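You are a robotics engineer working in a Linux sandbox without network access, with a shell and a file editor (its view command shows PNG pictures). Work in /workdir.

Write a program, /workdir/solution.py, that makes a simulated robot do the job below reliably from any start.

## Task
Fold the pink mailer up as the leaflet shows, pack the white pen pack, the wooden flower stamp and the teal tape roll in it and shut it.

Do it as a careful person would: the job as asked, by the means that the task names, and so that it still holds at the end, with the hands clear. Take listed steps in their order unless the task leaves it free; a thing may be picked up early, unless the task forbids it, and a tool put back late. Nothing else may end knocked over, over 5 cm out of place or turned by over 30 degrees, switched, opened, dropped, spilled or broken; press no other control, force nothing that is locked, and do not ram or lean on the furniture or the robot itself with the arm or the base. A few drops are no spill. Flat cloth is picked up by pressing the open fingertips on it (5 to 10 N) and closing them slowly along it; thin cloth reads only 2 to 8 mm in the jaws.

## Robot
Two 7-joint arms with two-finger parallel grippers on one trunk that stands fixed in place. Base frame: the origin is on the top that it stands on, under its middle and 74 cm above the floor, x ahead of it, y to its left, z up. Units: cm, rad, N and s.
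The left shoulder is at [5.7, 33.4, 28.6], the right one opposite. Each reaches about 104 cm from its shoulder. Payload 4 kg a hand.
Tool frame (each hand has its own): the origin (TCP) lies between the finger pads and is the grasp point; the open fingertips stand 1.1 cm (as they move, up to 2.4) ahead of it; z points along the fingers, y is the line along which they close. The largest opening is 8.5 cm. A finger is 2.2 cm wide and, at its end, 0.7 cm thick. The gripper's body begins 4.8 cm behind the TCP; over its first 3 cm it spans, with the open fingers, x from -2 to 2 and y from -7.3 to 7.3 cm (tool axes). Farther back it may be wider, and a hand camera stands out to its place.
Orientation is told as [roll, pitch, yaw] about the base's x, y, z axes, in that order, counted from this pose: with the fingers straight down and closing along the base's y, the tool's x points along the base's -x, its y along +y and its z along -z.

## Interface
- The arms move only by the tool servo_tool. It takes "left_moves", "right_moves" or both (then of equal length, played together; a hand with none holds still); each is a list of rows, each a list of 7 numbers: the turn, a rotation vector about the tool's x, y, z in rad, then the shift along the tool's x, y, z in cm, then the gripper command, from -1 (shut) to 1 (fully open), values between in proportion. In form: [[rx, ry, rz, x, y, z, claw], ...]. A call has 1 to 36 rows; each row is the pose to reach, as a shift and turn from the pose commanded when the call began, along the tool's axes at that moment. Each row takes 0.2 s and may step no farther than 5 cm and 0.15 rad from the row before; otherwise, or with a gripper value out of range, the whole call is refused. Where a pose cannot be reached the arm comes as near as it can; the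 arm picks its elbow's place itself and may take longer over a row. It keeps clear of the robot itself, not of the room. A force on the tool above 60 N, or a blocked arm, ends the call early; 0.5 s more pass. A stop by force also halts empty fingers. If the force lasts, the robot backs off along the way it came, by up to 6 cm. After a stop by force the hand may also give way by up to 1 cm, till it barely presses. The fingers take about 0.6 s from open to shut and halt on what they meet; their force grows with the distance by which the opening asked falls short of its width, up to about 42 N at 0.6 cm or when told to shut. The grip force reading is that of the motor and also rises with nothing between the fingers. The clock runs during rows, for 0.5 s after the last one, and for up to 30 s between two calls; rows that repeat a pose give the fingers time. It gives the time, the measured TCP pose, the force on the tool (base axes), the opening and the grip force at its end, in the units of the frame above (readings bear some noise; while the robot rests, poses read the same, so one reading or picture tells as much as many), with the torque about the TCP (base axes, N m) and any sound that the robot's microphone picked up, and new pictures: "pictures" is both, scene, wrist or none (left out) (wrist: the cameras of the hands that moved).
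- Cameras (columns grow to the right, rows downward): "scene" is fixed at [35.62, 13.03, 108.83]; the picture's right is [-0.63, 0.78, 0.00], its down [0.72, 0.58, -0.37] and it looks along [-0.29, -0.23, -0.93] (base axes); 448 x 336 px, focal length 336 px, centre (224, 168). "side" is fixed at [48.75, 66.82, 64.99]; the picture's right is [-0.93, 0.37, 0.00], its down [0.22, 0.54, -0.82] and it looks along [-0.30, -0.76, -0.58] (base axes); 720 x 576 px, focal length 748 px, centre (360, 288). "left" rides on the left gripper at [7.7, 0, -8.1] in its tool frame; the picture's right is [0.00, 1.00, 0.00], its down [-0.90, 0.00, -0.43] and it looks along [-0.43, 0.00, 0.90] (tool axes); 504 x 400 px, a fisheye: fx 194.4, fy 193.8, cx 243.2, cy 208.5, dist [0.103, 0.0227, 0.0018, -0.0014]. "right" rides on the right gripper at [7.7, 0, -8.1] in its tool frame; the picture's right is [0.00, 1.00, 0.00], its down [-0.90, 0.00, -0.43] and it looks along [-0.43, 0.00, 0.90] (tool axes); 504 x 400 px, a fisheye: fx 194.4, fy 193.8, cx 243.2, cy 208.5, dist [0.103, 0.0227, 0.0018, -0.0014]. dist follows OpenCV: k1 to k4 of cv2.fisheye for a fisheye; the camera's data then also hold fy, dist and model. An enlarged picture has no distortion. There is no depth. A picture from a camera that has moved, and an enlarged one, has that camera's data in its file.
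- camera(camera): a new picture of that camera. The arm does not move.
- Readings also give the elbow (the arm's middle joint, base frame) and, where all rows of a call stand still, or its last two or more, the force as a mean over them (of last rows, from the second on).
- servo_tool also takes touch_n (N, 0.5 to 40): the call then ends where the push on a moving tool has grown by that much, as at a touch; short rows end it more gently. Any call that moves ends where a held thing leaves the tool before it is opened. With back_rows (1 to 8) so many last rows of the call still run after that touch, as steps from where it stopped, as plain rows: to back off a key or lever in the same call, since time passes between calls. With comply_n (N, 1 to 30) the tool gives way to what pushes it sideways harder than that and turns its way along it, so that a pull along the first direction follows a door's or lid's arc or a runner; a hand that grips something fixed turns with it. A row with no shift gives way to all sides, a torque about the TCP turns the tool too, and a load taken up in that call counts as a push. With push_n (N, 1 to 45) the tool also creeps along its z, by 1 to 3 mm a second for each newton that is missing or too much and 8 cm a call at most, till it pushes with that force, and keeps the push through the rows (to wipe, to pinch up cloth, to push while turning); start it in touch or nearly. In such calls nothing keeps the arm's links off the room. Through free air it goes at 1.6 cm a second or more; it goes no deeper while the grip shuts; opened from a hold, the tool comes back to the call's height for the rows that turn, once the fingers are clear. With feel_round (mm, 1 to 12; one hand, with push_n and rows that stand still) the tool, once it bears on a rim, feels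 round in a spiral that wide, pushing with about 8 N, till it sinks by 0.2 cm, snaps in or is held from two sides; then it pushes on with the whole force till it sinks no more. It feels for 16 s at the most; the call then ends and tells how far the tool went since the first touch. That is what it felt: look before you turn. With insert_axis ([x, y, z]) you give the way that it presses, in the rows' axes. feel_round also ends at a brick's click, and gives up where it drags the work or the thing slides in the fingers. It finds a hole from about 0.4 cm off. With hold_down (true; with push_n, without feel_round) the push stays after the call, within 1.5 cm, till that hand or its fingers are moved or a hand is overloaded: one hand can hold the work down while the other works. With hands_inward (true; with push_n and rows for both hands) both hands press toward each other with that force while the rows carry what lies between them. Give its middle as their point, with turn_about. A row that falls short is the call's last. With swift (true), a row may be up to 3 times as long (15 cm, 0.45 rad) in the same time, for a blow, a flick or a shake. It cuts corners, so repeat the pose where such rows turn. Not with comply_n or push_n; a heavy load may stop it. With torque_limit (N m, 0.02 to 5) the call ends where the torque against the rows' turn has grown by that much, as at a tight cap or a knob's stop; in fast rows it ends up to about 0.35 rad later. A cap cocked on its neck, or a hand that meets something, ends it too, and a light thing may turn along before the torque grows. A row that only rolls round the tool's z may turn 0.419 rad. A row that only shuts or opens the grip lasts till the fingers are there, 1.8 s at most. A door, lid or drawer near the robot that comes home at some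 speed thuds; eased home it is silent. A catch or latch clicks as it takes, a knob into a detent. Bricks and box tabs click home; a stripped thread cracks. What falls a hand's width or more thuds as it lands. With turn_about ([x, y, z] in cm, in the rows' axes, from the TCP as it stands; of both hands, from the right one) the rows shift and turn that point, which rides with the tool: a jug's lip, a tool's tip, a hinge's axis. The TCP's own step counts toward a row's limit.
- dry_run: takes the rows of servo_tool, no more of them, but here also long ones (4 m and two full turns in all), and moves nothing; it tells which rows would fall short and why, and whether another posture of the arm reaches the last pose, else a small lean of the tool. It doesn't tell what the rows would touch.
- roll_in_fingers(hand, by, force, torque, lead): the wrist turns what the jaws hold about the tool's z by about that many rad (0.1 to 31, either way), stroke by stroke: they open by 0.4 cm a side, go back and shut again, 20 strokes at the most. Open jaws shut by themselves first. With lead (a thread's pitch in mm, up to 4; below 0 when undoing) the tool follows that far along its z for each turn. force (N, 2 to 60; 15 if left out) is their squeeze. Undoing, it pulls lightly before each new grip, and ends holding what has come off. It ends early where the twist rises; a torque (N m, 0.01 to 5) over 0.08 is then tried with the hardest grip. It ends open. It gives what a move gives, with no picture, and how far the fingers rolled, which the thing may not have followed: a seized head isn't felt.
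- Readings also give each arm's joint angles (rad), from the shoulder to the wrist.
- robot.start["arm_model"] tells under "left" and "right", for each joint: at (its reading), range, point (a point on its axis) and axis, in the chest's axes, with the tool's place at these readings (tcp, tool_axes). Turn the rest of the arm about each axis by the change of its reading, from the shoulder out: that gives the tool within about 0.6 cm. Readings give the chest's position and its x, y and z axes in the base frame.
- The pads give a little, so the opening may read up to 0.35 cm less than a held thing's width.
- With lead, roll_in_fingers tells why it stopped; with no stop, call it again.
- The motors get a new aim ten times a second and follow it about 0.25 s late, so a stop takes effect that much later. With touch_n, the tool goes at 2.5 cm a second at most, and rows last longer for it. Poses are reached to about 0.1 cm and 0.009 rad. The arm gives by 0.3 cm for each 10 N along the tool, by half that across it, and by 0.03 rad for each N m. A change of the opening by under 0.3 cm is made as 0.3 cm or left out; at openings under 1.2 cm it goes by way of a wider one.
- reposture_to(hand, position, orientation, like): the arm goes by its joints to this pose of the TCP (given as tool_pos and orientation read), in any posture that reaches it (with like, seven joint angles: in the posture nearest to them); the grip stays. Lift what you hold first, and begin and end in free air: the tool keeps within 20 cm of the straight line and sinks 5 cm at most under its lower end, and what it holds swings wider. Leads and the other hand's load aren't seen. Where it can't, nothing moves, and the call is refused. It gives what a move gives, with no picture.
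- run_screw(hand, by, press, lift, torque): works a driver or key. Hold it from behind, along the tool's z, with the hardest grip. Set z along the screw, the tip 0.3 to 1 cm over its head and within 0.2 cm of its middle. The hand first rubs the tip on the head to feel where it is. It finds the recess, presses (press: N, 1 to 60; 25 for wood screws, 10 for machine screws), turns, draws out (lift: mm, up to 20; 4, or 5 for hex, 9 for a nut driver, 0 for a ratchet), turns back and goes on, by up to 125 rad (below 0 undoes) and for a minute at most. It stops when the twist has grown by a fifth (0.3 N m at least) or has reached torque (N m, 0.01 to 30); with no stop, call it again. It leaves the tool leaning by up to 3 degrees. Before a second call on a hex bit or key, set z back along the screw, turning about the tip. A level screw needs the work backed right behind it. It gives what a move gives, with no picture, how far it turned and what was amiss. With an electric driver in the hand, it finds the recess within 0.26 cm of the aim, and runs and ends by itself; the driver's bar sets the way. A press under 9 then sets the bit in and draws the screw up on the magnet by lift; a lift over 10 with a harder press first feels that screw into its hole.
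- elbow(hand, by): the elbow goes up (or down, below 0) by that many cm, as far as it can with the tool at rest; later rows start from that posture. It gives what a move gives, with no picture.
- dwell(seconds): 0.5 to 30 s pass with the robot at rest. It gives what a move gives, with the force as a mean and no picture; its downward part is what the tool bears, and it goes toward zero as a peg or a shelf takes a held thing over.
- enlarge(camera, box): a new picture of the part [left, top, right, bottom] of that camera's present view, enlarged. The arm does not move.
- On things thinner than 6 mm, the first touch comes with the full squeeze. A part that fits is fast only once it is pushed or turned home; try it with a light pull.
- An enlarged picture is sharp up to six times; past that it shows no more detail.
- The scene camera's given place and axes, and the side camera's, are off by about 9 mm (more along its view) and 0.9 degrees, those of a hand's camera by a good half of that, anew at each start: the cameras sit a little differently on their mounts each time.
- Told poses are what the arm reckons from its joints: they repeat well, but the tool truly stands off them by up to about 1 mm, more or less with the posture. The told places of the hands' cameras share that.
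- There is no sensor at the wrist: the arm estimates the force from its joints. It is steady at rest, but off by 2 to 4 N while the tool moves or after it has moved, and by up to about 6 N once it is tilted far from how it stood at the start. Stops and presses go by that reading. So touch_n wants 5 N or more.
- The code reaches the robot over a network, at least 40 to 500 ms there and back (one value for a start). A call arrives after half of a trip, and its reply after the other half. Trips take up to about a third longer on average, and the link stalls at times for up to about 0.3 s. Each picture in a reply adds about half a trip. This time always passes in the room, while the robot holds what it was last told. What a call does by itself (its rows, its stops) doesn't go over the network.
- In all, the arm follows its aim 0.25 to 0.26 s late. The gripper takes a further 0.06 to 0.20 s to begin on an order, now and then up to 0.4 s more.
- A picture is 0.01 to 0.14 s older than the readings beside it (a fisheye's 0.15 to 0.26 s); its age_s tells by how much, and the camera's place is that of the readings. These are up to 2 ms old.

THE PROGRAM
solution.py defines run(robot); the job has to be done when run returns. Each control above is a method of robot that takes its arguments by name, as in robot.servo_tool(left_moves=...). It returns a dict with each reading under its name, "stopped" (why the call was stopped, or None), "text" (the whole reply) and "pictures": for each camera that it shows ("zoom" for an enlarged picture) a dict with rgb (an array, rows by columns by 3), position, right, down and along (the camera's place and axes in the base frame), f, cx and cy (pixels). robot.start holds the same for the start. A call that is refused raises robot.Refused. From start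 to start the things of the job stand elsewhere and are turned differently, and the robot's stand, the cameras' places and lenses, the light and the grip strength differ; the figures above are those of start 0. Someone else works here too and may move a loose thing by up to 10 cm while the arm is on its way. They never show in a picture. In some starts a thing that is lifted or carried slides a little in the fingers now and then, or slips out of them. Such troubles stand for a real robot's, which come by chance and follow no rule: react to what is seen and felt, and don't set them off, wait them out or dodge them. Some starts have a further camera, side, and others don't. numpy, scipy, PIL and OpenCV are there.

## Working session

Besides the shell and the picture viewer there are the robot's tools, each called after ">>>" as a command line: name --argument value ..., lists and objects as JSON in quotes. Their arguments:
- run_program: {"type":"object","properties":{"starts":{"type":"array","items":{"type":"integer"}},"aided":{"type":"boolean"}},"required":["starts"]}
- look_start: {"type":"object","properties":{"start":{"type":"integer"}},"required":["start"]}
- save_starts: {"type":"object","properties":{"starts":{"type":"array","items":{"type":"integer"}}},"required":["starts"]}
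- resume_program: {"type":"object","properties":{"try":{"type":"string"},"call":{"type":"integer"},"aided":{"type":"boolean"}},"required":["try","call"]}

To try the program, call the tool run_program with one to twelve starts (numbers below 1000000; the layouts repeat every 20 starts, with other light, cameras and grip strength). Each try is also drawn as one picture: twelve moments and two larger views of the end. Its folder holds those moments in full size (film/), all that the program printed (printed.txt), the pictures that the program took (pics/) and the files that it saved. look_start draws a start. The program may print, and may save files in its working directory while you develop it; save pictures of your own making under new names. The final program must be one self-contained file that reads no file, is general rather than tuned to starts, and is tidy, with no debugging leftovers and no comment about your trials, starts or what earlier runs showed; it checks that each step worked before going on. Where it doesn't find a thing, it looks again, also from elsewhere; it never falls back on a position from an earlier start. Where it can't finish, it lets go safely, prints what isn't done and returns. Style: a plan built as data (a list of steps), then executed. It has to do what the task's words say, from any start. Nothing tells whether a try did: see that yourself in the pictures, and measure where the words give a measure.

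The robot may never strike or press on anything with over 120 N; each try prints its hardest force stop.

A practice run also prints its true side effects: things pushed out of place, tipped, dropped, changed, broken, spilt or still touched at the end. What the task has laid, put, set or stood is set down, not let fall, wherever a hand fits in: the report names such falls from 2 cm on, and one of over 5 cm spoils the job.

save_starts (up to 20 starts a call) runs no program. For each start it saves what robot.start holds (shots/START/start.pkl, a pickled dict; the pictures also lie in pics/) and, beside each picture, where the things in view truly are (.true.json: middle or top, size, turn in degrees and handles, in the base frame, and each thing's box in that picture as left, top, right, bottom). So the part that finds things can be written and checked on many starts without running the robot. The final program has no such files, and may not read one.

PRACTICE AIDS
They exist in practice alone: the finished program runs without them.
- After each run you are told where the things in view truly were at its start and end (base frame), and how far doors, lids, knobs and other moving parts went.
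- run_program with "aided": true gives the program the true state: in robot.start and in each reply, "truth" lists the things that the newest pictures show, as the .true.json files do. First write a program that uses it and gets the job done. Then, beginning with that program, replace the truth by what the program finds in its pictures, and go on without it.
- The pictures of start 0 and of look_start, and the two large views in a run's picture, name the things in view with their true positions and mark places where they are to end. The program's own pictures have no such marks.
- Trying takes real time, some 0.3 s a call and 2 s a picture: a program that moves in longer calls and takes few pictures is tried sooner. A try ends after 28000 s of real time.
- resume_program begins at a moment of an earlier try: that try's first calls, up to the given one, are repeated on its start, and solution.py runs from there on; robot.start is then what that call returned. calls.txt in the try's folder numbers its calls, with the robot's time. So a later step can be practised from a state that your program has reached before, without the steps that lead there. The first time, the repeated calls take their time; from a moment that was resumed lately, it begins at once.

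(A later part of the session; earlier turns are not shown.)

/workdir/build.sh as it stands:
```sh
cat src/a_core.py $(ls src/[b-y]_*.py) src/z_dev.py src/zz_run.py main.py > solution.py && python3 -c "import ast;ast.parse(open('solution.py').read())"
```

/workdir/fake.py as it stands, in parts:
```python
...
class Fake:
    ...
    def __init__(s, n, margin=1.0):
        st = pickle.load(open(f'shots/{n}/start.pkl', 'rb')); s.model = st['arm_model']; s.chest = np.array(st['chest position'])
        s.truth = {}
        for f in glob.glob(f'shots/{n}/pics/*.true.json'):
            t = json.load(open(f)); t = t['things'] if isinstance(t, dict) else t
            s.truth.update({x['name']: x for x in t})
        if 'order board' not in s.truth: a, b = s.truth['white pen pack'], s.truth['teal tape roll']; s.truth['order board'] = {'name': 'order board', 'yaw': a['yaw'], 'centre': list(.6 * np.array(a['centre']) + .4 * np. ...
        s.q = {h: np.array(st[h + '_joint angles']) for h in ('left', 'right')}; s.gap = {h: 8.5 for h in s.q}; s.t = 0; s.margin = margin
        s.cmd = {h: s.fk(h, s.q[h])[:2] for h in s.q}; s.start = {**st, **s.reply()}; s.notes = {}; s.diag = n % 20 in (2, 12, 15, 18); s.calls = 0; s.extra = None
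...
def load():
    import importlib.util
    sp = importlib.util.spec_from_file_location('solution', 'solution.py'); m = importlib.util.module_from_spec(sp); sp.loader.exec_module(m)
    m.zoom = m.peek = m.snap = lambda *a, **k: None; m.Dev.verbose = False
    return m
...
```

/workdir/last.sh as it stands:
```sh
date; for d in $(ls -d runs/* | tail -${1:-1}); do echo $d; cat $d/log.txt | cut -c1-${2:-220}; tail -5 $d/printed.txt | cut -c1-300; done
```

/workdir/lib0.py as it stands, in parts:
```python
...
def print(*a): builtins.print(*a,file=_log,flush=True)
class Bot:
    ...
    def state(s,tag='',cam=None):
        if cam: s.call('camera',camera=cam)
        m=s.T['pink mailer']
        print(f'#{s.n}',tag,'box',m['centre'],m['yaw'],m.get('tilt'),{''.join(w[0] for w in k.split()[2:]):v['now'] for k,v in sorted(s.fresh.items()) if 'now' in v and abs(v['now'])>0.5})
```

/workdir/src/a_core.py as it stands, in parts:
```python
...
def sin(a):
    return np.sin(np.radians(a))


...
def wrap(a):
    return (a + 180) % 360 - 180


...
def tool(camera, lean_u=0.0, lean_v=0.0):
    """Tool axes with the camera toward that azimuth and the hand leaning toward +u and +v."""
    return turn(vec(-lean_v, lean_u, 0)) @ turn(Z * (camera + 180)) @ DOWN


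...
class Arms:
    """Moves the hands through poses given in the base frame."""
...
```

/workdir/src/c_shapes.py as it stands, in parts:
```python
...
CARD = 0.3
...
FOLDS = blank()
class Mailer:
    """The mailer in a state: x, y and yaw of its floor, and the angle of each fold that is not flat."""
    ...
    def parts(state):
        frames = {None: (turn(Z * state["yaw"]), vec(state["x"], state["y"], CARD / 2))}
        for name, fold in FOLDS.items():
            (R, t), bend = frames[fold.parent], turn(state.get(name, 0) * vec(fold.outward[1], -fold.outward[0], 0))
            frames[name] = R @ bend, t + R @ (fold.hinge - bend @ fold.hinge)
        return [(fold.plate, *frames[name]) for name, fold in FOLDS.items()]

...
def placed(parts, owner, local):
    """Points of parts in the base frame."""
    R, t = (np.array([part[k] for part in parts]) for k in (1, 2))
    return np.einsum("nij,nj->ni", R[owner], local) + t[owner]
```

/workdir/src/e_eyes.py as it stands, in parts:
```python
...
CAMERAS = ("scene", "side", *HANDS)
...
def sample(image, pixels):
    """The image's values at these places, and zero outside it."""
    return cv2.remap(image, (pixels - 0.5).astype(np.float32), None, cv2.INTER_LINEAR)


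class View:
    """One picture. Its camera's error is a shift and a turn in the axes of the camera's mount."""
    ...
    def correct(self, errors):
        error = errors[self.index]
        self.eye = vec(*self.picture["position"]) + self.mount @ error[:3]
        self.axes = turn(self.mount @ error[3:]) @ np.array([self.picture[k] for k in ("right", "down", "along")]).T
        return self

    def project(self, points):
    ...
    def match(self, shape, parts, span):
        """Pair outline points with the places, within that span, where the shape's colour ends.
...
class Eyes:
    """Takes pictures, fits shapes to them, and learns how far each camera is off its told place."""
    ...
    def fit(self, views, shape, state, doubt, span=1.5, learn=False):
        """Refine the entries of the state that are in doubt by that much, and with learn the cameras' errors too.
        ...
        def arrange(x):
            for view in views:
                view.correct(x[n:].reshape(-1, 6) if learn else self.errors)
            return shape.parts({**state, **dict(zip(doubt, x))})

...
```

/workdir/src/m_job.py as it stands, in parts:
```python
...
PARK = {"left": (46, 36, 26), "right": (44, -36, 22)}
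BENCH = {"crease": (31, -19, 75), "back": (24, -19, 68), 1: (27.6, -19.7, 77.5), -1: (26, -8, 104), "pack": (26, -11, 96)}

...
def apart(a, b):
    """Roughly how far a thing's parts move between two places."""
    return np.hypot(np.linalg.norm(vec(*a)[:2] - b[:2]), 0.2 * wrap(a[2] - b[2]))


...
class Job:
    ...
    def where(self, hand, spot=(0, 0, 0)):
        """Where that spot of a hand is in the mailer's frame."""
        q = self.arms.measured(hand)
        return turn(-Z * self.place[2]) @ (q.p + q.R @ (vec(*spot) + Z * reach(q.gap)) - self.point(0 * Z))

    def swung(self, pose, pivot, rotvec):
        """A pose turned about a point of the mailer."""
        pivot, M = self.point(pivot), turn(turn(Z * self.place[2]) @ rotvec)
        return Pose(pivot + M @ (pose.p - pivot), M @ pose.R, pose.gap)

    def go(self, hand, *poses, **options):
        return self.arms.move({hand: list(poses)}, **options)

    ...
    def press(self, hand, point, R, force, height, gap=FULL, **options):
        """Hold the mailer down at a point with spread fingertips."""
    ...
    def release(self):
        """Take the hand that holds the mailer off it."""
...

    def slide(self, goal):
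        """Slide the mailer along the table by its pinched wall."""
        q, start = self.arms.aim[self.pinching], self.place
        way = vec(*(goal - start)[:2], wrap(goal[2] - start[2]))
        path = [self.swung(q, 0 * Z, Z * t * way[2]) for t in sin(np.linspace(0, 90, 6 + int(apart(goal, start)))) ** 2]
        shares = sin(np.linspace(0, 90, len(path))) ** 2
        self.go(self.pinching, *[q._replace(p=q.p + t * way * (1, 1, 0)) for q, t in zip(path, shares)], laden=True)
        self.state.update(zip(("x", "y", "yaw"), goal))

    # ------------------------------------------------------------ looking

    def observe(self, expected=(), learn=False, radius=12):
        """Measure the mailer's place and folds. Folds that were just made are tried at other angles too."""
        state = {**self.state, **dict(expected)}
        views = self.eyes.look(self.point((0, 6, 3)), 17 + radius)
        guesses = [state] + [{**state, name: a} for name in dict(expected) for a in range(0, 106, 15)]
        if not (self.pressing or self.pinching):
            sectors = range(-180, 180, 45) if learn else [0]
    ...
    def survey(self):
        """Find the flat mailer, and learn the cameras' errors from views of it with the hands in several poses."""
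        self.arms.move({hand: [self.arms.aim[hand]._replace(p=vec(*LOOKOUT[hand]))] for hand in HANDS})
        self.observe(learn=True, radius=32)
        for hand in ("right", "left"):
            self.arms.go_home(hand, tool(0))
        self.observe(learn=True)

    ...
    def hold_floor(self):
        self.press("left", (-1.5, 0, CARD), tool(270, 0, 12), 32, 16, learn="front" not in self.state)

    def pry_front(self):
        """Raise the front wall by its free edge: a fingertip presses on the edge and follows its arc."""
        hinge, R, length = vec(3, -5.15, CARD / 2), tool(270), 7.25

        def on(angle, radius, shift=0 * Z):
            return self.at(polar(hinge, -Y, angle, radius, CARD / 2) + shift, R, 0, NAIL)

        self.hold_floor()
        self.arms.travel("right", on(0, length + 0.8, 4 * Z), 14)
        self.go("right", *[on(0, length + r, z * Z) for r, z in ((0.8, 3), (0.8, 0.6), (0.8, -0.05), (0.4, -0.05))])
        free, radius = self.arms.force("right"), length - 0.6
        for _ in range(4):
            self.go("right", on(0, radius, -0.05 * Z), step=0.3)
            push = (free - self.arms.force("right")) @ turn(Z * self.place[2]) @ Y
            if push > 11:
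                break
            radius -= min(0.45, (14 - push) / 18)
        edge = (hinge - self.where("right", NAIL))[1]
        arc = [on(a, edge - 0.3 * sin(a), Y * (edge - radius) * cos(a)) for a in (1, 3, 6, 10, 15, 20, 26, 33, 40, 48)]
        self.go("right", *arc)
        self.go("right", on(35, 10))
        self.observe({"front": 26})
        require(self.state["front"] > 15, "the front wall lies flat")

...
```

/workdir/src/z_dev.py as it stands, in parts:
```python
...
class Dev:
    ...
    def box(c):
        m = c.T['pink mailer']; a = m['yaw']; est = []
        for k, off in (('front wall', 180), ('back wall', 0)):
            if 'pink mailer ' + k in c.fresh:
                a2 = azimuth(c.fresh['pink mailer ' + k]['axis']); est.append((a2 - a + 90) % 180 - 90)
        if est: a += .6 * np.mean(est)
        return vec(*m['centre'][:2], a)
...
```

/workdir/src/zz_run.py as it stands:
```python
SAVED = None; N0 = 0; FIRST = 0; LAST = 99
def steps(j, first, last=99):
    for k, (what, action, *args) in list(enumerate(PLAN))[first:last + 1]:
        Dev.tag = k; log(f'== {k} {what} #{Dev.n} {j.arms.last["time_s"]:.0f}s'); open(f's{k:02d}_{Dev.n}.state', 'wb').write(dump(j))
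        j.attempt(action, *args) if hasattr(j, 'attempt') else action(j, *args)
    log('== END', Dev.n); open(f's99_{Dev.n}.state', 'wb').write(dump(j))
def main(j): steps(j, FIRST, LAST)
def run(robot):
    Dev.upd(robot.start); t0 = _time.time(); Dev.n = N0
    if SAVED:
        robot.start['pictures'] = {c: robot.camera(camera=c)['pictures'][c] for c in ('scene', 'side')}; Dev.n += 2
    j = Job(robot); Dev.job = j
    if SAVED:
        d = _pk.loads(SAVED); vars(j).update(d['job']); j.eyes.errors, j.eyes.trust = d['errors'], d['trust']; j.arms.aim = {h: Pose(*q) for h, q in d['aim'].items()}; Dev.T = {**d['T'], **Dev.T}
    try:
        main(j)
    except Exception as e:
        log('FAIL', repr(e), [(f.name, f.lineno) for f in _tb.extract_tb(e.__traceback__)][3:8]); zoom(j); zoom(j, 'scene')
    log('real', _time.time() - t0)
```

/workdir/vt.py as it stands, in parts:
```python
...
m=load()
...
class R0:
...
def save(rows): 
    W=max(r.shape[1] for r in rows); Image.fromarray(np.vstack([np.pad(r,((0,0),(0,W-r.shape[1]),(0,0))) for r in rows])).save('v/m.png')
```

```bash
cd /workdir && python3 - <<'E'
import pickle,numpy as np
for n in (2,12,18,32,22,0,3,8):
    s=pickle.load(open(f'shots/{n}/start.pkl','rb')); print(n,np.degrees(s['left_joint angles']).round(),np.degrees(s['right_joint angles']).round(),s['left_orientation'],s['right_orientation'])
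s=open('src/m_job.py').read()
s=s.replace('BENCH = {"crease"','BENCH = {"front": (21, -19.5, 72), "crease"')
s=s.replace('''    def pry_front(self):''','''    def arrange(self):
        """Slide the flat mailer under the fingertips to where both hands work well on it."""
        self.press("left", (-1.5, 0, CARD), tool(270, 0, 12), 12, 16, learn=True)
        self.slide(BENCH["front"])
        self.release()
        self.observe()

    def pry_front(self):''')
s=s.replace('''32, 16, learn="front" not in self.state)''','32, 0 if self.where("left")[2] < 5 else 16)')
a=s.index('    def slide(self, goal):'); b=s.index('    # ------------------------------------------------------------ looking')
s=s[:a]+'''    def slide(self, goal):
        """Slide the mailer along the table with the hand that holds it."""
        hand, start = self.pinching or self.pressing, self.place
        shift, spin, path = (goal - start) * (1, 1, 0), wrap(goal[2] - start[2]), []
        for share in sin(np.linspace(0, 90, 6 + int(apart(goal, start)))) ** 2:
            q = self.swung(self.arms.aim[hand], 0 * Z, Z * share * spin)
            path.append(q._replace(p=q.p + share * shift))
        self.go(hand, *path, laden=hand == self.pinching)
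        self.state.update(zip(("x", "y", "yaw"), goal))

'''+s[b:]
open('src/m_job.py','w').write(s)
E
cat > main.py <<'E'
def main(j):
    j.survey(); j.arrange(); j.arrange()
E
sh build.sh
```

```text
2 [-34.  36. -80.  81.  35.  91. 137.] [ 23.  25. -16.  79.   7.  77. 140.] [0.0, 0.0, 0.002] [0.0, 0.0, 0.002]
12 [109. -34.  77.  99.  34.  90. 145.] [ 19.  28. -22.  86.  10.  69. 137.] [0.002, -0.004, 0.002] [0.0, 0.0, 0.0]
18 [  12.    7.   32.   95.   -4.   79. -160.] [ 40.  20.  -5.  89.   2.  72. 134.] [0.002, 0.0, -0.002] [0.0, 0.0, 0.0]
32 [-45.  27. -74.  87.  25.  86. 150.] [ 46.  19.   2.  79.  -1.  83. 136.] [-0.001, -0.002, 0.0] [0.0, 0.0, 0.0]
22 [-36.  24. -60.  93.  21.  76. 153.] [  0.  23. -42.  82.  15.  81. 138.] [-0.002, -0.002, 0.002] [0.0, 0.0, 0.0]
0 [-34.  39. -84.  84.  39.  91. 133.] [  8.  25. -35.  83.  14.  76. 136.] [0.002, 0.002, 0.0] [0.0, 0.0, 0.0]
3 [-31.  24. -55.  93.  21.  73. 153.] [ 15.  25. -27.  82.  11.  76. 138.] [0.0, 0.0, 0.0] [0.0, 0.0, 0.0]
8 [  5.  12. -20.  90.   4.  79. 154.] [  8.  23. -33.  84.  13.  77. 138.] [0.0, -0.002, 0.002] [0.0, 0.0, 0.0]
```

>>> run_program --starts '[9,2,8]' --aided true

```text
start 9: the program ran to its end; ended at 61 s after 52 calls; force stops 0; side effects: none; picture: runs/052_start9/film.png
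truly, at the start (base frame, cm): pink mailer middle [21.4, -21.3, 0.2], turned 118.0 degrees; white pen pack middle [7.5, 17.0, 1.8], turned 87.0 degrees; pink mailer inside top [21.1, -21.5, 0.3], turned 118.0 degrees; wooden flower stamp middle [20.2, 14.2, 1.8], turned 177.0 degrees; teal tape roll middle [28.1, 17.3, 1.7], turned 87.0 degrees; pink mailer left front ear middle [34.3, -27.2, 0.2], turned to -0.0 degrees (shut 90.0, open 0.0); pink mailer front wall middle [29.2, -17.2, 0.2], turned to -0.0 degrees (shut 90.0, open 0.0); pink mailer left wall top middle [29.3, -36.3, 0.2], turned to 0.0 degrees (shut 90.0, open 0.0); pink mailer left outer wall middle [27.5, -32.8, 0.2], turned to -0.0 degrees (shut 90.0, open 0.0); pink mailer left inner wall middle [31.2, -39.7, 0.2], turned to 0.0 degrees (shut 90.0, open 0.0); pink mailer right front ear middle [23.8, -7.3, 0.2], turned to -0.0 degrees (shut 90.0, open 0.0); order board middle [15.5, 16.5, 0.5], turned 87.0 degrees; pink mailer left back ear middle [19.0, -35.3, 0.2], turned to 0.0 degrees (shut 90.0, open 0.0); pink mailer right wall top middle [13.5, -6.2, 0.2], turned to 0.0 degrees (shut 90.0, open 0.0); pink mailer right outer wall middle [15.4, -9.8, 0.2], turned to -0.0 degrees (shut 90.0, open 0.0); pink mailer right inner wall middle [11.7, -2.8, 0.2], turned to 0.0 degrees (shut 90.0, open 0.0)
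truly, at the end (base frame, cm): pink mailer middle [20.3, -20.5, 0.2], turned 115.0 degrees; white pen pack middle [7.5, 17.0, 1.8], turned 87.0 degrees; pink mailer inside top [20.0, -20.7, 0.3], turned 115.0 degrees; wooden flower stamp middle [20.2, 14.2, 1.8], turned 177.0 degrees; teal tape roll middle [28.1, 17.3, 1.7], turned 87.0 degrees; pink mailer back wall middle [12.3, -24.2, 0.2], turned to -0.0 degrees (shut 90.0, open 0.0); pink mailer front wall middle [28.3, -16.8, 0.2], turned to 0.1 degrees (shut 90.0, open 0.0); pink mailer left outer wall middle [25.8, -32.3, 0.2], turned to 0.0 degrees (shut 90.0, open 0.0); pink mailer right outer wall middle [14.9, -8.7, 0.2], turned to 0.0 degrees (shut 90.0, open 0.0); pink mailer left back ear middle [17.2, -34.4, 0.2], turned to 0.0 degrees (shut 90.0, open 0.0); pink mailer left front ear middle [32.9, -27.1, 0.2], turned to 0.0 degrees (shut 90.0, open 0.0); pink mailer right back ear middle [7.8, -13.9, 0.2], turned to 0.0 degrees (shut 90.0, open 0.0); pink mailer right front ear middle [23.5, -6.6, 0.2], turned to 0.0 degrees (shut 90.0, open 0.0); pink mailer left wall top middle [27.5, -35.9, 0.2], turned to 0.0 degrees (shut 90.0, open 0.0); pink mailer lid middle [4.5, -27.8, 0.2], turned to 0.0 degrees (shut 90.0, open 0.0); pink mailer right wall top middle [13.2, -5.1, 0.2], turned to -0.0 degrees (shut 90.0, open 0.0)
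truly, parts that move: pink mailer left front ear turns from 90 (shut) to 0 (open) degrees: -0 at the start, -0 to -0 on the way, 0 at the end; pink mailer front wall turns from 90 (shut) to 0 (open) degrees: -0 at the start, -0 to 0.1 on the way, 0.1 at the end; pink mailer left wall top turns from 90 (shut) to 0 (open) degrees: 0 at the start, 0 to 0 on the way, 0 at the end; pink mailer left outer wall turns from 90 (shut) to 0 (open) degrees: -0 at the start, -0 to -0 on the way, 0 at the end; pink mailer left inner wall turns from 90 (shut) to 0 (open) degrees: 0 at the start, 0 to 0 on the way, 0 at the end; pink mailer right front ear turns from 90 (shut) to 0 (open) degrees: -0 at the start, -0 to -0 on the way, 0 at the end; pink mailer left back ear turns from 90 (shut) to 0 (open) degrees: 0 at the start, 0 to 0 on the way, 0 at the end; pink mailer right wall top turns from 90 (shut) to 0 (open) degrees: 0 at the start, 0 to 0 on the way, -0 at the end

start 2: the program ran to its end; ended at 69 s after 52 calls; force stops 0; side effects: none; picture: runs/052_start2/film.png
truly, at the start (base frame, cm): pink mailer middle [22.9, -7.5, 0.2], turned 24.0 degrees; white pen pack middle [39.6, 27.8, 1.8], turned 35.0 degrees; pink mailer inside top [22.7, -7.1, 0.3], turned 24.0 degrees; wooden flower stamp middle [45.2, 16.2, 1.8], turned 125.0 degrees; teal tape roll middle [52.5, 11.8, 1.7], turned 35.0 degrees; pink mailer right inner wall middle [41.9, 1.0, 0.2], turned to 0.0 degrees (shut 90.0, open 0.0); pink mailer right wall top middle [38.4, -0.6, 0.2], turned to 0.0 degrees (shut 90.0, open 0.0); pink mailer right front ear middle [36.7, -10.8, 0.2], turned to -0.0 degrees (shut 90.0, open 0.0); pink mailer right outer wall middle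 [34.7, -2.2, 0.2], turned to -0.0 degrees (shut 90.0, open 0.0); order board middle [44.1, 21.2, 0.5], turned 35.0 degrees; pink mailer right back ear middle [29.6, 5.0, 0.2], turned to 0.0 degrees (shut 90.0, open 0.0); pink mailer front wall middle [26.5, -15.5, 0.2], turned to -0.0 degrees (shut 90.0, open 0.0); pink mailer back wall middle [19.3, 0.5, 0.2], turned to -0.0 degrees (shut 90.0, open 0.0); pink mailer right lid wing middle [25.7, 12.8, 0.2], turned to 0.0 degrees (shut 90.0, open 0.0); yellow t-shirt middle [26.4, 45.7, 2.2], its own corners (two of the hem, then the upper outer ends) [[31.6, 43.8, 0.3], [25.7, 45.6, 0.2], [28.5, 52.4, 0.1], [21.4, 34.5, 0.1]], the middle of its top edge [20.7, 46.5, 0.2], 22% lying open; pink mailer left front ear middle [16.1, -20.0, 0.2], turned to -0.0 degrees (shut 90.0, open 0.0)
truly, at the end (base frame, cm): pink mailer middle [20.2, -17.8, 0.2], turned 33.0 degrees; white pen pack middle [39.6, 27.8, 1.8], turned 35.0 degrees; pink mailer inside top [20.0, -17.5, 0.3], turned 33.0 degrees; wooden flower stamp middle [45.2, 16.2, 1.8], turned 125.0 degrees; teal tape roll middle [52.5, 11.8, 1.7], turned 35.0 degrees; pink mailer front wall middle [25.0, -25.2, 0.2], turned to 0.2 degrees (shut 90.0, open 0.0); pink mailer left front ear middle [15.5, -31.2, 0.2], turned to 0.3 degrees (shut 90.0, open 0.0); pink mailer back wall middle [15.3, -10.4, 0.2], turned to 0.0 degrees (shut 90.0, open 0.0); pink mailer left outer wall middle [9.3, -24.9, 0.2], turned to -0.0 degrees (shut 90.0, open 0.0); pink mailer right front ear middle [34.4, -18.9, 0.2], turned to 0.0 degrees (shut 90.0, open 0.0); pink mailer right outer wall middle [31.1, -10.7, 0.2], turned to 0.1 degrees (shut 90.0, open 0.0); pink mailer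 left back ear middle [6.0, -16.8, 0.2], turned to 0.3 degrees (shut 90.0, open 0.0); pink mailer left wall top middle [6.0, -27.1, 0.2], turned to 0.0 degrees (shut 90.0, open 0.0); pink mailer right back ear middle [24.9, -4.4, 0.2], turned to 0.4 degrees (shut 90.0, open 0.0); pink mailer right wall top middle [34.4, -8.5, 0.2], turned to -0.0 degrees (shut 90.0, open 0.0); pink mailer left inner wall middle [2.7, -29.3, 0.2], turned to 0.0 degrees (shut 90.0, open 0.0)
truly, parts that move: pink mailer right inner wall turns from 90 (shut) to 0 (open) degrees: 0 at the start, 0 to 0 on the way, 0 at the end; pink mailer right wall top turns from 90 (shut) to 0 (open) degrees: 0 at the start, 0 to 0 on the way, -0 at the end; pink mailer right front ear turns from 90 (shut) to 0 (open) degrees: -0 at the start, -0 to -0 on the way, 0 at the end; pink mailer right outer wall turns from 90 (shut) to 0 (open) degrees: -0 at the start, -0 to 0.2 on the way, 0.1 at the end; pink mailer right back ear turns from 90 (shut) to 0 (open) degrees: 0 at the start, 0 to 0.4 on the way, 0.4 at the end; pink mailer front wall turns from 90 (shut) to 0 (open) degrees: -0 at the start, -0 to 0.2 on the way, 0.2 at the end; pink mailer back wall turns from 90 (shut) to 0 (open) degrees: -0 at the start, -0 to -0 on the way, 0 at the end; pink mailer right lid wing turns from 90 (shut) to 0 (open) degrees: 0 at the start, 0 to 0 on the way, 0 at the end

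start 8: the program ran to its end; ended at 48 s after 35 calls; force stops 0; side effects: none; picture: runs/052_start8/film.png
truly, at the start (base frame, cm): pink mailer middle [13.0, -16.6, 0.2], turned 125.0 degrees; white pen pack middle [2.1, 18.0, 1.8], turned 95.0 degrees; pink mailer inside top [12.7, -16.8, 0.3], turned 125.0 degrees; wooden flower stamp middle [15.1, 17.2, 1.8], turned -175.0 degrees; teal tape roll middle [22.4, 21.4, 1.7], turned 95.0 degrees; pink mailer left front ear middle [26.6, -20.9, 0.2], turned to -0.0 degrees (shut 90.0, open 0.0); pink mailer front wall middle [20.2, -11.6, 0.2], turned to -0.0 degrees (shut 90.0, open 0.0); pink mailer left outer wall middle [20.5, -27.3, 0.2], turned to -0.0 degrees (shut 90.0, open 0.0); pink mailer left wall top middle [22.8, -30.5, 0.2], turned to 0.0 degrees (shut 90.0, open 0.0); pink mailer left inner wall middle [25.0, -33.7, 0.2], turned to 0.0 degrees (shut 90.0, open 0.0); pink mailer right front ear middle [13.6, -2.4, 0.2], turned to -0.0 degrees (shut 90.0, open 0.0)
truly, at the end (base frame, cm): pink mailer middle [16.6, -17.2, 0.2], turned 117.0 degrees; white pen pack middle [2.1, 18.0, 1.8], turned 95.0 degrees; pink mailer inside top [16.2, -17.3, 0.3], turned 117.0 degrees; wooden flower stamp middle [15.1, 17.2, 1.8], turned -175.0 degrees; teal tape roll middle [22.4, 21.4, 1.7], turned 95.0 degrees; pink mailer left outer wall middle [22.4, -28.8, 0.2], turned to 0.0 degrees (shut 90.0, open 0.0); pink mailer front wall middle [24.4, -13.2, 0.2], turned to 0.1 degrees (shut 90.0, open 0.0); pink mailer left front ear middle [29.4, -23.4, 0.2], turned to 0.0 degrees (shut 90.0, open 0.0); pink mailer back wall middle [8.7, -21.1, 0.2], turned to 0.0 degrees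 (shut 90.0, open 0.0); pink mailer left back ear middle [13.9, -31.1, 0.2], turned to 0.0 degrees (shut 90.0, open 0.0); pink mailer left wall top middle [24.2, -32.3, 0.2], turned to 0.0 degrees (shut 90.0, open 0.0); pink mailer left inner wall middle [25.9, -35.8, 0.2], turned to 0.0 degrees (shut 90.0, open 0.0); pink mailer right front ear middle [19.2, -3.2, 0.2], turned to 0.0 degrees (shut 90.0, open 0.0); pink mailer right outer wall middle [10.7, -5.5, 0.2], turned to 0.0 degrees (shut 90.0, open 0.0); pink mailer right back ear middle [3.8, -11.0, 0.2], turned to 0.0 degrees (shut 90.0, open 0.0); pink mailer lid middle [1.0, -25.0, 0.2], turned to -0.0 degrees (shut 90.0, open 0.0)
truly, parts that move: pink mailer left front ear turns from 90 (shut) to 0 (open) degrees: -0 at the start, -0 to -0 on the way, 0 at the end; pink mailer front wall turns from 90 (shut) to 0 (open) degrees: -0 at the start, -0 to 0.1 on the way, 0.1 at the end; pink mailer left outer wall turns from 90 (shut) to 0 (open) degrees: -0 at the start, -0 to -0 on the way, 0 at the end; pink mailer left wall top turns from 90 (shut) to 0 (open) degrees: 0 at the start, 0 to 0 on the way, 0 at the end; pink mailer left inner wall turns from 90 (shut) to 0 (open) degrees: 0 at the start, 0 to 0 on the way, 0 at the end; pink mailer right front ear turns from 90 (shut) to 0 (open) degrees: -0 at the start, -0 to -0 on the way, 0 at the end; pink mailer left back ear turns from 90 (shut) to 0 (open) degrees: 0 at the start, 0 to 0 on the way, 0 at the end; pink mailer back wall turns from 90 (shut) to 0 (open) degrees: -0 at the start, -0 to -0 on the way, 0 at the end
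```

```bash
cd /workdir && sh last.sh 3 170; ls -la $(ls -d runs/* | tail -1) | head -30
```

```text
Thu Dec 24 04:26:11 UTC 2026
runs/052_start2
#1 3s L(9.0,7.0,18.9|8.5) F(1,1,1) R(9.0,-19.0,18.9|8.5) F(-0,0,1) d(0.9,-2.5,24|0) 
  see#5 n=808 2.2s err(0.13,0.08,0.3)
#6 8s R(8.8,-30.9,18.9|8.5) F(-1,-0,-0) d(-0.2,-0.0,-0|0) 
#7 20s rep right 0.07 
#8 22s L(16.3,14.0,20.9|8.5) F(1,-0,0) d(-0.2,-0.0,-0|0) 
#9 30s rep left 0.04 
  see#13 n=926 2.3s err(0.20,-0.02,0.1)
  see#18 n=796 2.2s err(0.17,-0.00,0.1)
#19 40s L(-1.6,-0.0,0.5|8.5) F(-1,4,10) d(-0.2,0.1,-0|0) 
#20 42s L(-1.6,-0.0,0.5|8.5) F(-1,4,11) d(-0.2,0.1,-0|0) 
  see#24 n=745 0.3s err(0.18,-0.01,0.1)
#25 48s L(-7.6,-11.3,0.5|8.5) F(2,4,7) d(-5.0,-6.2,6|0) 
#26 48s L(-1.5,-0.1,2.5|8.5) F(-0,0,-0) d(4.1,1.2,-42|0) 
  see#30 n=108 0.5s err(2.77,0.02,13.6) POSE!
  see#35 n=722 2.3s err(0.22,-0.02,-0.1)
  see#40 n=735 2.3s err(0.21,-0.02,-0.2)
#41 61s L(-1.7,-0.0,0.5|8.5) F(0,2,5) d(-0.2,0.1,0|0) 
#42 62s L(-1.7,-0.0,0.5|8.5) F(1,4,12) d(-0.2,0.1,0|0) 
  see#46 n=689 0.3s err(0.21,-0.03,-0.2)
#47 67s L(-3.4,-4.8,0.5|8.5) F(2,3,10) d(-2.2,-1.7,3|0) 
#48 68s L(-1.6,-0.1,2.4|8.5) F(0,0,-1) d(1.4,1.3,-39|0) 
  see#52 n=139 0.4s err(3.89,-1.05,13.4) POSE!
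real 186.7409942150116
runs/052_start8
#1 2s L(9.0,7.1,19.0|8.5) F(-0,-0,-1) R(9.0,-19.0,18.9|8.5) F(1,1,0) d(-9.0,-11.6,125|0) 
  see#5 n=527 2.3s err(0.72,0.23,-0.0) POSE!
#6 6s R(-30.2,-15.9,18.9|8.5) F(2,1,0) d(0.2,0.7,0|0) 
#7 17s rep right 0.07 
#8 19s L(12.8,-31.1,20.9|8.5) F(-0,-1,0) d(0.2,0.7,0|0) 
#9 29s rep left 0.04 
  see#13 n=630 2.3s err(0.21,0.02,0.0)
  see#18 n=641 2.3s err(0.15,0.04,0.0)
#19 39s L(-1.5,-0.0,0.5|8.5) F(3,-2,9) d(0.1,0.1,-0|0) 
#20 40s L(-1.5,-0.0,0.5|8.5) F(3,-2,13) d(0.1,0.1,-0|0) 
  see#24 n=611 0.3s err(0.16,0.05,0.1)
#25 46s L(-7.8,-3.2,0.3|8.5) F(3,2,6) d(-2.5,-2.4,-8|0) 
#26 46s L(-1.5,0.1,2.5|8.5) F(-0,0,-1) d(0.8,4.9,45|0)  >> stopped in row 1 (left hand): the held thing left the tool; the commanded pose is now the measured one
#27 47s L(-1.6,0.0,3.0|8.5) F(-0,1,-1) d(0.8,4.9,45|0) 
FAIL Failed('the mailer is not to be seen') [('_dev_observe', 1059), ('observe', 602), ('require', 488)]
real 121.79305529594421
runs/052_start9
#1 2s L(8.9,7.0,18.9|8.5) F(3,-2,-1) R(9.0,-19.0,18.9|8.5) F(0,-1,-0) d(-0.6,-16.3,118|0) 
  see#5 n=739 2.4s err(-0.02,0.48,-0.0) POSE!
#6 6s R(-20.6,-14.7,18.9|8.5) F(-1,-1,-1) d(-0.4,0.2,0|0) 
#7 15s rep right 0.08 
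#8 16s L(24.0,-24.8,20.9|8.5) F(-2,-0,-0) d(-0.4,0.2,0|0) 
#9 26s rep left 0.05 
  see#13 n=822 2.3s err(0.21,0.07,-0.3)
  see#18 n=749 2.4s err(0.18,0.01,-0.2)
#19 36s L(-1.5,0.0,0.5|8.5) F(3,-4,10) d(0.1,0.2,0|0) 
#20 37s L(-1.5,0.0,0.5|8.5) F(3,-4,12) d(0.1,0.2,0|0) 
  see#24 n=680 0.3s err(0.17,0.00,-0.2)
#25 42s L(0.6,0.8,0.5|8.5) F(-3,-2,6) d(0.7,0.4,-2|0) 
#26 42s L(-1.5,0.0,2.5|8.5) F(0,-2,2) d(-1.4,-0.3,44|0) 
  see#30 n=116 0.5s err(0.83,-1.45,-17.8) POSE!
  see#35 n=731 2.4s err(0.14,-0.02,-0.0)
  see#40 n=759 2.3s err(0.14,-0.02,0.0)
#41 54s L(-1.5,-0.0,0.5|8.5) F(-1,-3,8) d(0.1,0.1,-0|0) 
#42 56s L(-1.6,-0.0,0.5|8.5) F(2,-4,12) d(0.1,0.1,-0|0) 
  see#46 n=675 0.3s err(0.12,-0.04,0.0)
#47 60s L(-0.2,0.5,0.4|8.5) F(-5,-0,8) d(0.6,0.4,-1|0) 
#48 61s L(-1.5,0.1,2.4|8.5) F(1,-1,1) d(-1.2,0.4,43|0) 
  see#52 n=130 0.4s err(1.09,-1.91,-14.5) POSE!
real 169.02366256713867
total 13800
drwxr-xr-x  4 agent agent    4096 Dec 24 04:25 .
drwxr-xr-x 63 agent agent    4096 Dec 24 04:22 ..
-rw-r--r--  1 agent agent     955 Jan  1  1970 calls.txt
drwxr-xr-x  2 agent agent    4096 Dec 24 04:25 film
-rw-r--r--  1 agent agent 1345656 Jan  1  1970 film.png
-rw-r--r--  1 agent agent    1109 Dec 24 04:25 log.txt
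-rw-r--r--  1 agent agent 1489871 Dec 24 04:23 o005_box.pkl
-rw-r--r--  1 agent agent 1393270 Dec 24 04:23 o013_box.pkl
-rw-r--r--  1 agent agent 1394166 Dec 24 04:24 o018_box.pkl
-rw-r--r--  1 agent agent 1388960 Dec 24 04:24 o024_box.pkl
-rw-r--r--  1 agent agent 1409292 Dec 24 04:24 o030_box.pkl
-rw-r--r--  1 agent agent 1397311 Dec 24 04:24 o035_box.pkl
-rw-r--r--  1 agent agent 1402587 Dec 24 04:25 o040_box.pkl
-rw-r--r--  1 agent agent 1393818 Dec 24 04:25 o046_box.pkl
-rw-r--r--  1 agent agent 1408380 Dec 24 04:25 o052_box.pkl
drwxr-xr-x  2 agent agent    4096 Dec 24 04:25 pics
-rw-r--r--  1 agent agent       0 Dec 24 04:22 printed.txt
-rw-r--r--  1 agent agent   56430 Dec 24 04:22 solution.py
```

```bash
cd /workdir && cat >> vt.py <<'E'
def obs(f):
    o=pickle.load(open(f,'rb')); o['V']=[m.View(c,{**p,'rgb':cv2.imdecode(p['rgb'],1)},M).correct(o['errors']) for c,p,M in o['views']]
    m.Dev.T=o['T']; m.Dev.fresh=o['truth']; o['box']=m.Dev.box(); return o
def eyes(o=None):
    e=m.Eyes(m.Arms(R0(7)))
    if o: e.errors=o['errors']
    return e
E
cat > e3.py <<'E'
from vt import *
from collections import defaultdict
D=defaultdict(lambda:defaultdict(list))
for d in sorted(glob.glob('runs/052*')):
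    for f in sorted(glob.glob(d+'/o*.pkl'))[:4]:
        o=obs(f); e=eyes(o); e.trust*=.01
        ft=e.fit(o['V'],m.Mailer,o['state'],{'x':.01},.5,True); parts=m.Mailer.parts(ft.state); line=''
        for v in o['V']:
            ow,l,t,n,sz=v.match(m.Mailer,parts,.35); r=((t-v.project(m.placed(parts,ow,l)))*n).sum(1)
            line+=f' {m.CAMERAS[v.index]} {len(r)} {np.median(r):.2f}±{1.48*np.median(np.abs(r-np.median(r))):.2f}px'+(f' {ft.errors[v.index]}' if v.index>1 else '')
            for k,p,x,z in zip(ow,l,r*sz,sz):
                name=list(m.FOLDS)[k]; C=parts[k][0].corners[:,:2]; S=np.roll(C,-1,0)-C; tt=np.clip(((p[:2]-C)*S).sum(1)/(S*S).sum(1),0,1); i=np.linalg.norm(C+tt[:,None]*S-p[:2],axis=1).argmin()
                D[name if isinstance(name,str) else name[0], i, tuple(np.abs(C[i]).round(2).tolist())][v.index>1].append(x)
        print(f[5:],line)
    print(o['errors'][2:].ravel())
for k in sorted(D):
    if len(D[k][0])>8: print(k,*[f'{np.median(D[k][c]):.2f}({len(D[k][c])})' for c in (0,1)])
E
python3 e3.py
```

```text
052_start2/o005_box.pkl  scene 215 0.07±0.37px side 245 0.10±0.52px left 191 0.05±0.48px [ 0.09 -0.19  0.3  -0.34  0.24  0.14] right 161 0.04±0.39px [-0.42  0.18 -0.2   0.73  0.34  0.15]
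052_start2/o013_box.pkl  scene 253 0.11±0.40px side 262 0.07±0.63px left 231 0.07±0.42px [0.12 0.17 0.31 0.19 0.06 0.63] right 186 0.08±0.35px [-0.41 -0.24 -0.34  0.34  0.62  0.4 ]
052_start2/o018_box.pkl  scene 216 0.08±0.39px side 241 0.03±0.66px left 160 0.07±0.48px [ 0.   -0.12  0.41 -0.07  0.31  0.55] right 182 0.07±0.37px [-0.43 -0.26 -0.34  0.33  0.61  0.38]
052_start2/o024_box.pkl  scene 219 0.08±0.40px side 229 0.04±0.63px left 119 0.08±0.55px [ 0.01 -0.1   0.4   0.02  0.3   0.55] right 184 0.08±0.37px [-0.44 -0.26 -0.36  0.31  0.62  0.4 ]
[ 0.03 -0.12  0.35 -0.09  0.17  0.49 -0.27 -0.11 -0.1   0.42  0.24  0.51]
052_start8/o005_box.pkl  scene 167 0.00±0.31px side 149 0.08±0.45px left 108 0.04±0.28px [ 0.03 -0.15  0.44  0.13 -0.25 -0.26] right 113 0.06±0.38px [ 0.58  0.54  1.18  0.57 -0.51  0.29]
052_start8/o013_box.pkl  scene 212 0.08±0.37px side 117 0.04±0.43px left 140 0.04±0.40px [ 0.03  0.25  0.28  0.57  0.71 -0.28] right 155 0.05±0.34px [0.64 0.47 0.97 0.78 0.37 0.27]
052_start8/o018_box.pkl  scene 182 0.06±0.35px side 180 0.07±0.52px left 145 -0.02±0.55px [ 0.32 -0.03  0.47  0.39  0.45 -0.14] right 133 0.05±0.42px [0.59 0.54 1.03 0.95 0.33 0.34]
052_start8/o024_box.pkl  scene 197 0.03±0.40px side 178 0.09±0.49px left 118 0.01±0.49px [ 0.33 -0.06  0.46  0.41  0.48 -0.08] right 128 0.08±0.39px [0.68 0.37 1.   0.75 0.27 0.18]
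[ 0.43 -0.23  0.45  0.24 -0.02 -0.18  0.79  0.16  0.94  0.28  0.2   0.09]
052_start9/o005_box.pkl  scene 191 0.07±0.40px side 219 0.08±0.44px left 151 0.06±0.34px [ 0.4  -0.1   0.08  0.39 -0.04  0.06] right 177 0.10±0.41px [-0.49  0.28  0.09  0.2   0.21  0.14]
052_start9/o013_box.pkl  scene 243 0.14±0.43px side 235 0.09±0.60px left 161 0.09±0.39px [-0.01 -0.05  0.03  1.08  0.08  0.36] right 187 0.06±0.48px [-0.68 -0.48 -0.01 -0.31  0.17  0.38]
052_start9/o018_box.pkl  scene 230 0.08±0.42px side 191 0.05±0.59px left 162 0.06±0.43px [ 0.14 -0.41  0.31  0.83 -0.05  0.25] right 167 0.09±0.45px [-0.64 -0.43  0.08 -0.25  0.06  0.31]
052_start9/o024_box.pkl  scene 228 0.16±0.47px side 179 0.08±0.49px left 118 0.06±0.49px [ 0.13 -0.34  0.26  0.83 -0.06  0.33] right 163 0.11±0.50px [-0.65 -0.27  0.04 -0.05  0.15  0.42]
[ 0.07 -0.42  0.2   0.61  0.04  0.32 -0.61 -0.27  0.07  0.02  0.07  0.33]
('back', np.int64(1), (9.15, 12.48)) -0.11(9) -0.17(7)
('back ear', np.int64(0), (9.0, 5.45)) -0.18(11) -0.14(1)
('back ear', np.int64(1), (13.75, 5.45)) 0.03(245) 0.02(176)
('back ear', np.int64(2), (13.75, 10.7)) -0.03(143) -0.03(83)
('back ear', np.int64(3), (11.6, 12.15)) 0.07(125) -0.03(81)
('flap', np.int64(0), (7.9, 22.5)) -0.06(155) -0.07(52)
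('flap', np.int64(1), (7.9, 27.3)) -0.10(48) -0.23(15)
('flap', np.int64(2), (7.3, 28.7)) -0.07(47) -0.14(10)
('flap', np.int64(3), (5.9, 29.3)) -0.02(349) -0.03(91)
('flap', np.int64(4), (5.9, 29.3)) -0.03(32) -0.16(10)
('flap', np.int64(5), (7.3, 28.7)) -0.04(28) -0.11(9)
('flap', np.int64(6), (7.9, 27.3)) -0.05(84) 0.00(25)
('front', np.int64(1), (9.15, 12.4)) 0.03(287) 0.02(273)
('front', np.int64(2), (1.0, 12.4)) -0.08(24) -0.11(21)
('front', np.int64(3), (0.5, 11.5)) -0.09(24) -0.11(18)
('front', np.int64(4), (0.5, 11.5)) -0.08(24) -0.12(21)
('front', np.int64(5), (1.0, 12.4)) 0.02(270) 0.01(268)
('front ear', np.int64(0), (9.0, 5.45)) -0.07(20) -0.03(25)
('front ear', np.int64(1), (13.75, 5.45)) 0.02(309) 0.01(323)
('front ear', np.int64(2), (13.75, 10.7)) -0.12(182) -0.15(189)
('front ear', np.int64(3), (11.6, 12.15)) -0.02(174) -0.02(182)
('inner', np.int64(0), (17.31, 4.85)) 0.09(271) 0.11(309)
('inner', np.int64(1), (24.45, 4.6)) -0.00(154) -0.02(132)
('inner', np.int64(3), (24.75, 0.9)) -0.05(95) -0.09(84)
('inner', np.int64(5), (24.45, 1.0)) -0.01(184) -0.01(140)
('inner', np.int64(6), (24.45, 4.6)) 0.01(416) 0.03(327)
('lid', np.int64(0), (8.25, 12.48)) 0.17(15) 0.06(19)
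('outer', np.int64(0), (9.33, 5.3)) 0.08(169) 0.07(150)
('outer', np.int64(1), (16.63, 5.3)) -0.00(44) -0.01(8)
('outer', np.int64(2), (16.63, 5.3)) -0.00(198) 0.01(188)
('outer', np.int64(3), (9.33, 5.3)) 0.28(95) 0.29(15)
('top', np.int64(0), (16.63, 5.3)) -0.26(20) -0.18(21)
('top', np.int64(1), (17.31, 5.3)) -0.31(14) -0.03(1)
('top', np.int64(2), (17.31, 5.3)) -0.38(21) -0.26(24)
('wing', np.int64(0), (8.17, 12.78)) 0.03(45) 0.13(8)
('wing', np.int64(1), (9.67, 13.03)) 0.10(60) 0.11(39)
('wing', np.int64(2), (11.17, 13.78)) 0.14(78) 0.22(51)
('wing', np.int64(3), (12.67, 14.98)) 0.16(81) 0.25(62)
('wing', np.int64(4), (14.57, 17.18)) 0.05(80) 0.02(75)
('wing', np.int64(5), (14.57, 19.68)) 0.06(281) 0.04(161)
('wing', np.int64(6), (8.17, 21.78)) 0.07(18) 0.40(11)
```

```bash
cd /workdir && cat > e4.py <<'E'
from vt import *
S=36; U,Vv=np.meshgrid(np.arange(-1,26,1/S),np.arange(30.5,-13.5,-1/S)); acc=[]
for f in sorted(glob.glob('runs/052*/o005*'))+sorted(glob.glob('runs/052*/o013*')):
    o=obs(f); e=eyes(o); e.trust*=.01; ft=e.fit(o['V'],m.Mailer,o['state'],{'x':.01},.5,True); _,R,t=m.Mailer.parts(ft.state)[0]
    for v in o['V'][1:]:
        for s in (1,-1):
            im=m.sample(v.picture['rgb'],v.project(np.dstack([s*U,Vv,U*0+.15])@R.T+t))
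            if '_start8' not in f: acc.append(im)
im=np.median(np.array(acc),0).astype(np.uint8)
for k,fo in m.FOLDS.items():
    c=fo.plate.corners; cv2.polylines(im,[np.c_[(c[:,0]+1)*S,(30.5-c[:,1])*S].round().astype(np.int32)],True,(0,0,255),1)
Image.fromarray(im).rotate(90,expand=True).save('v/m.png')
E
python3 e4.py
```

```text
(no output)
```

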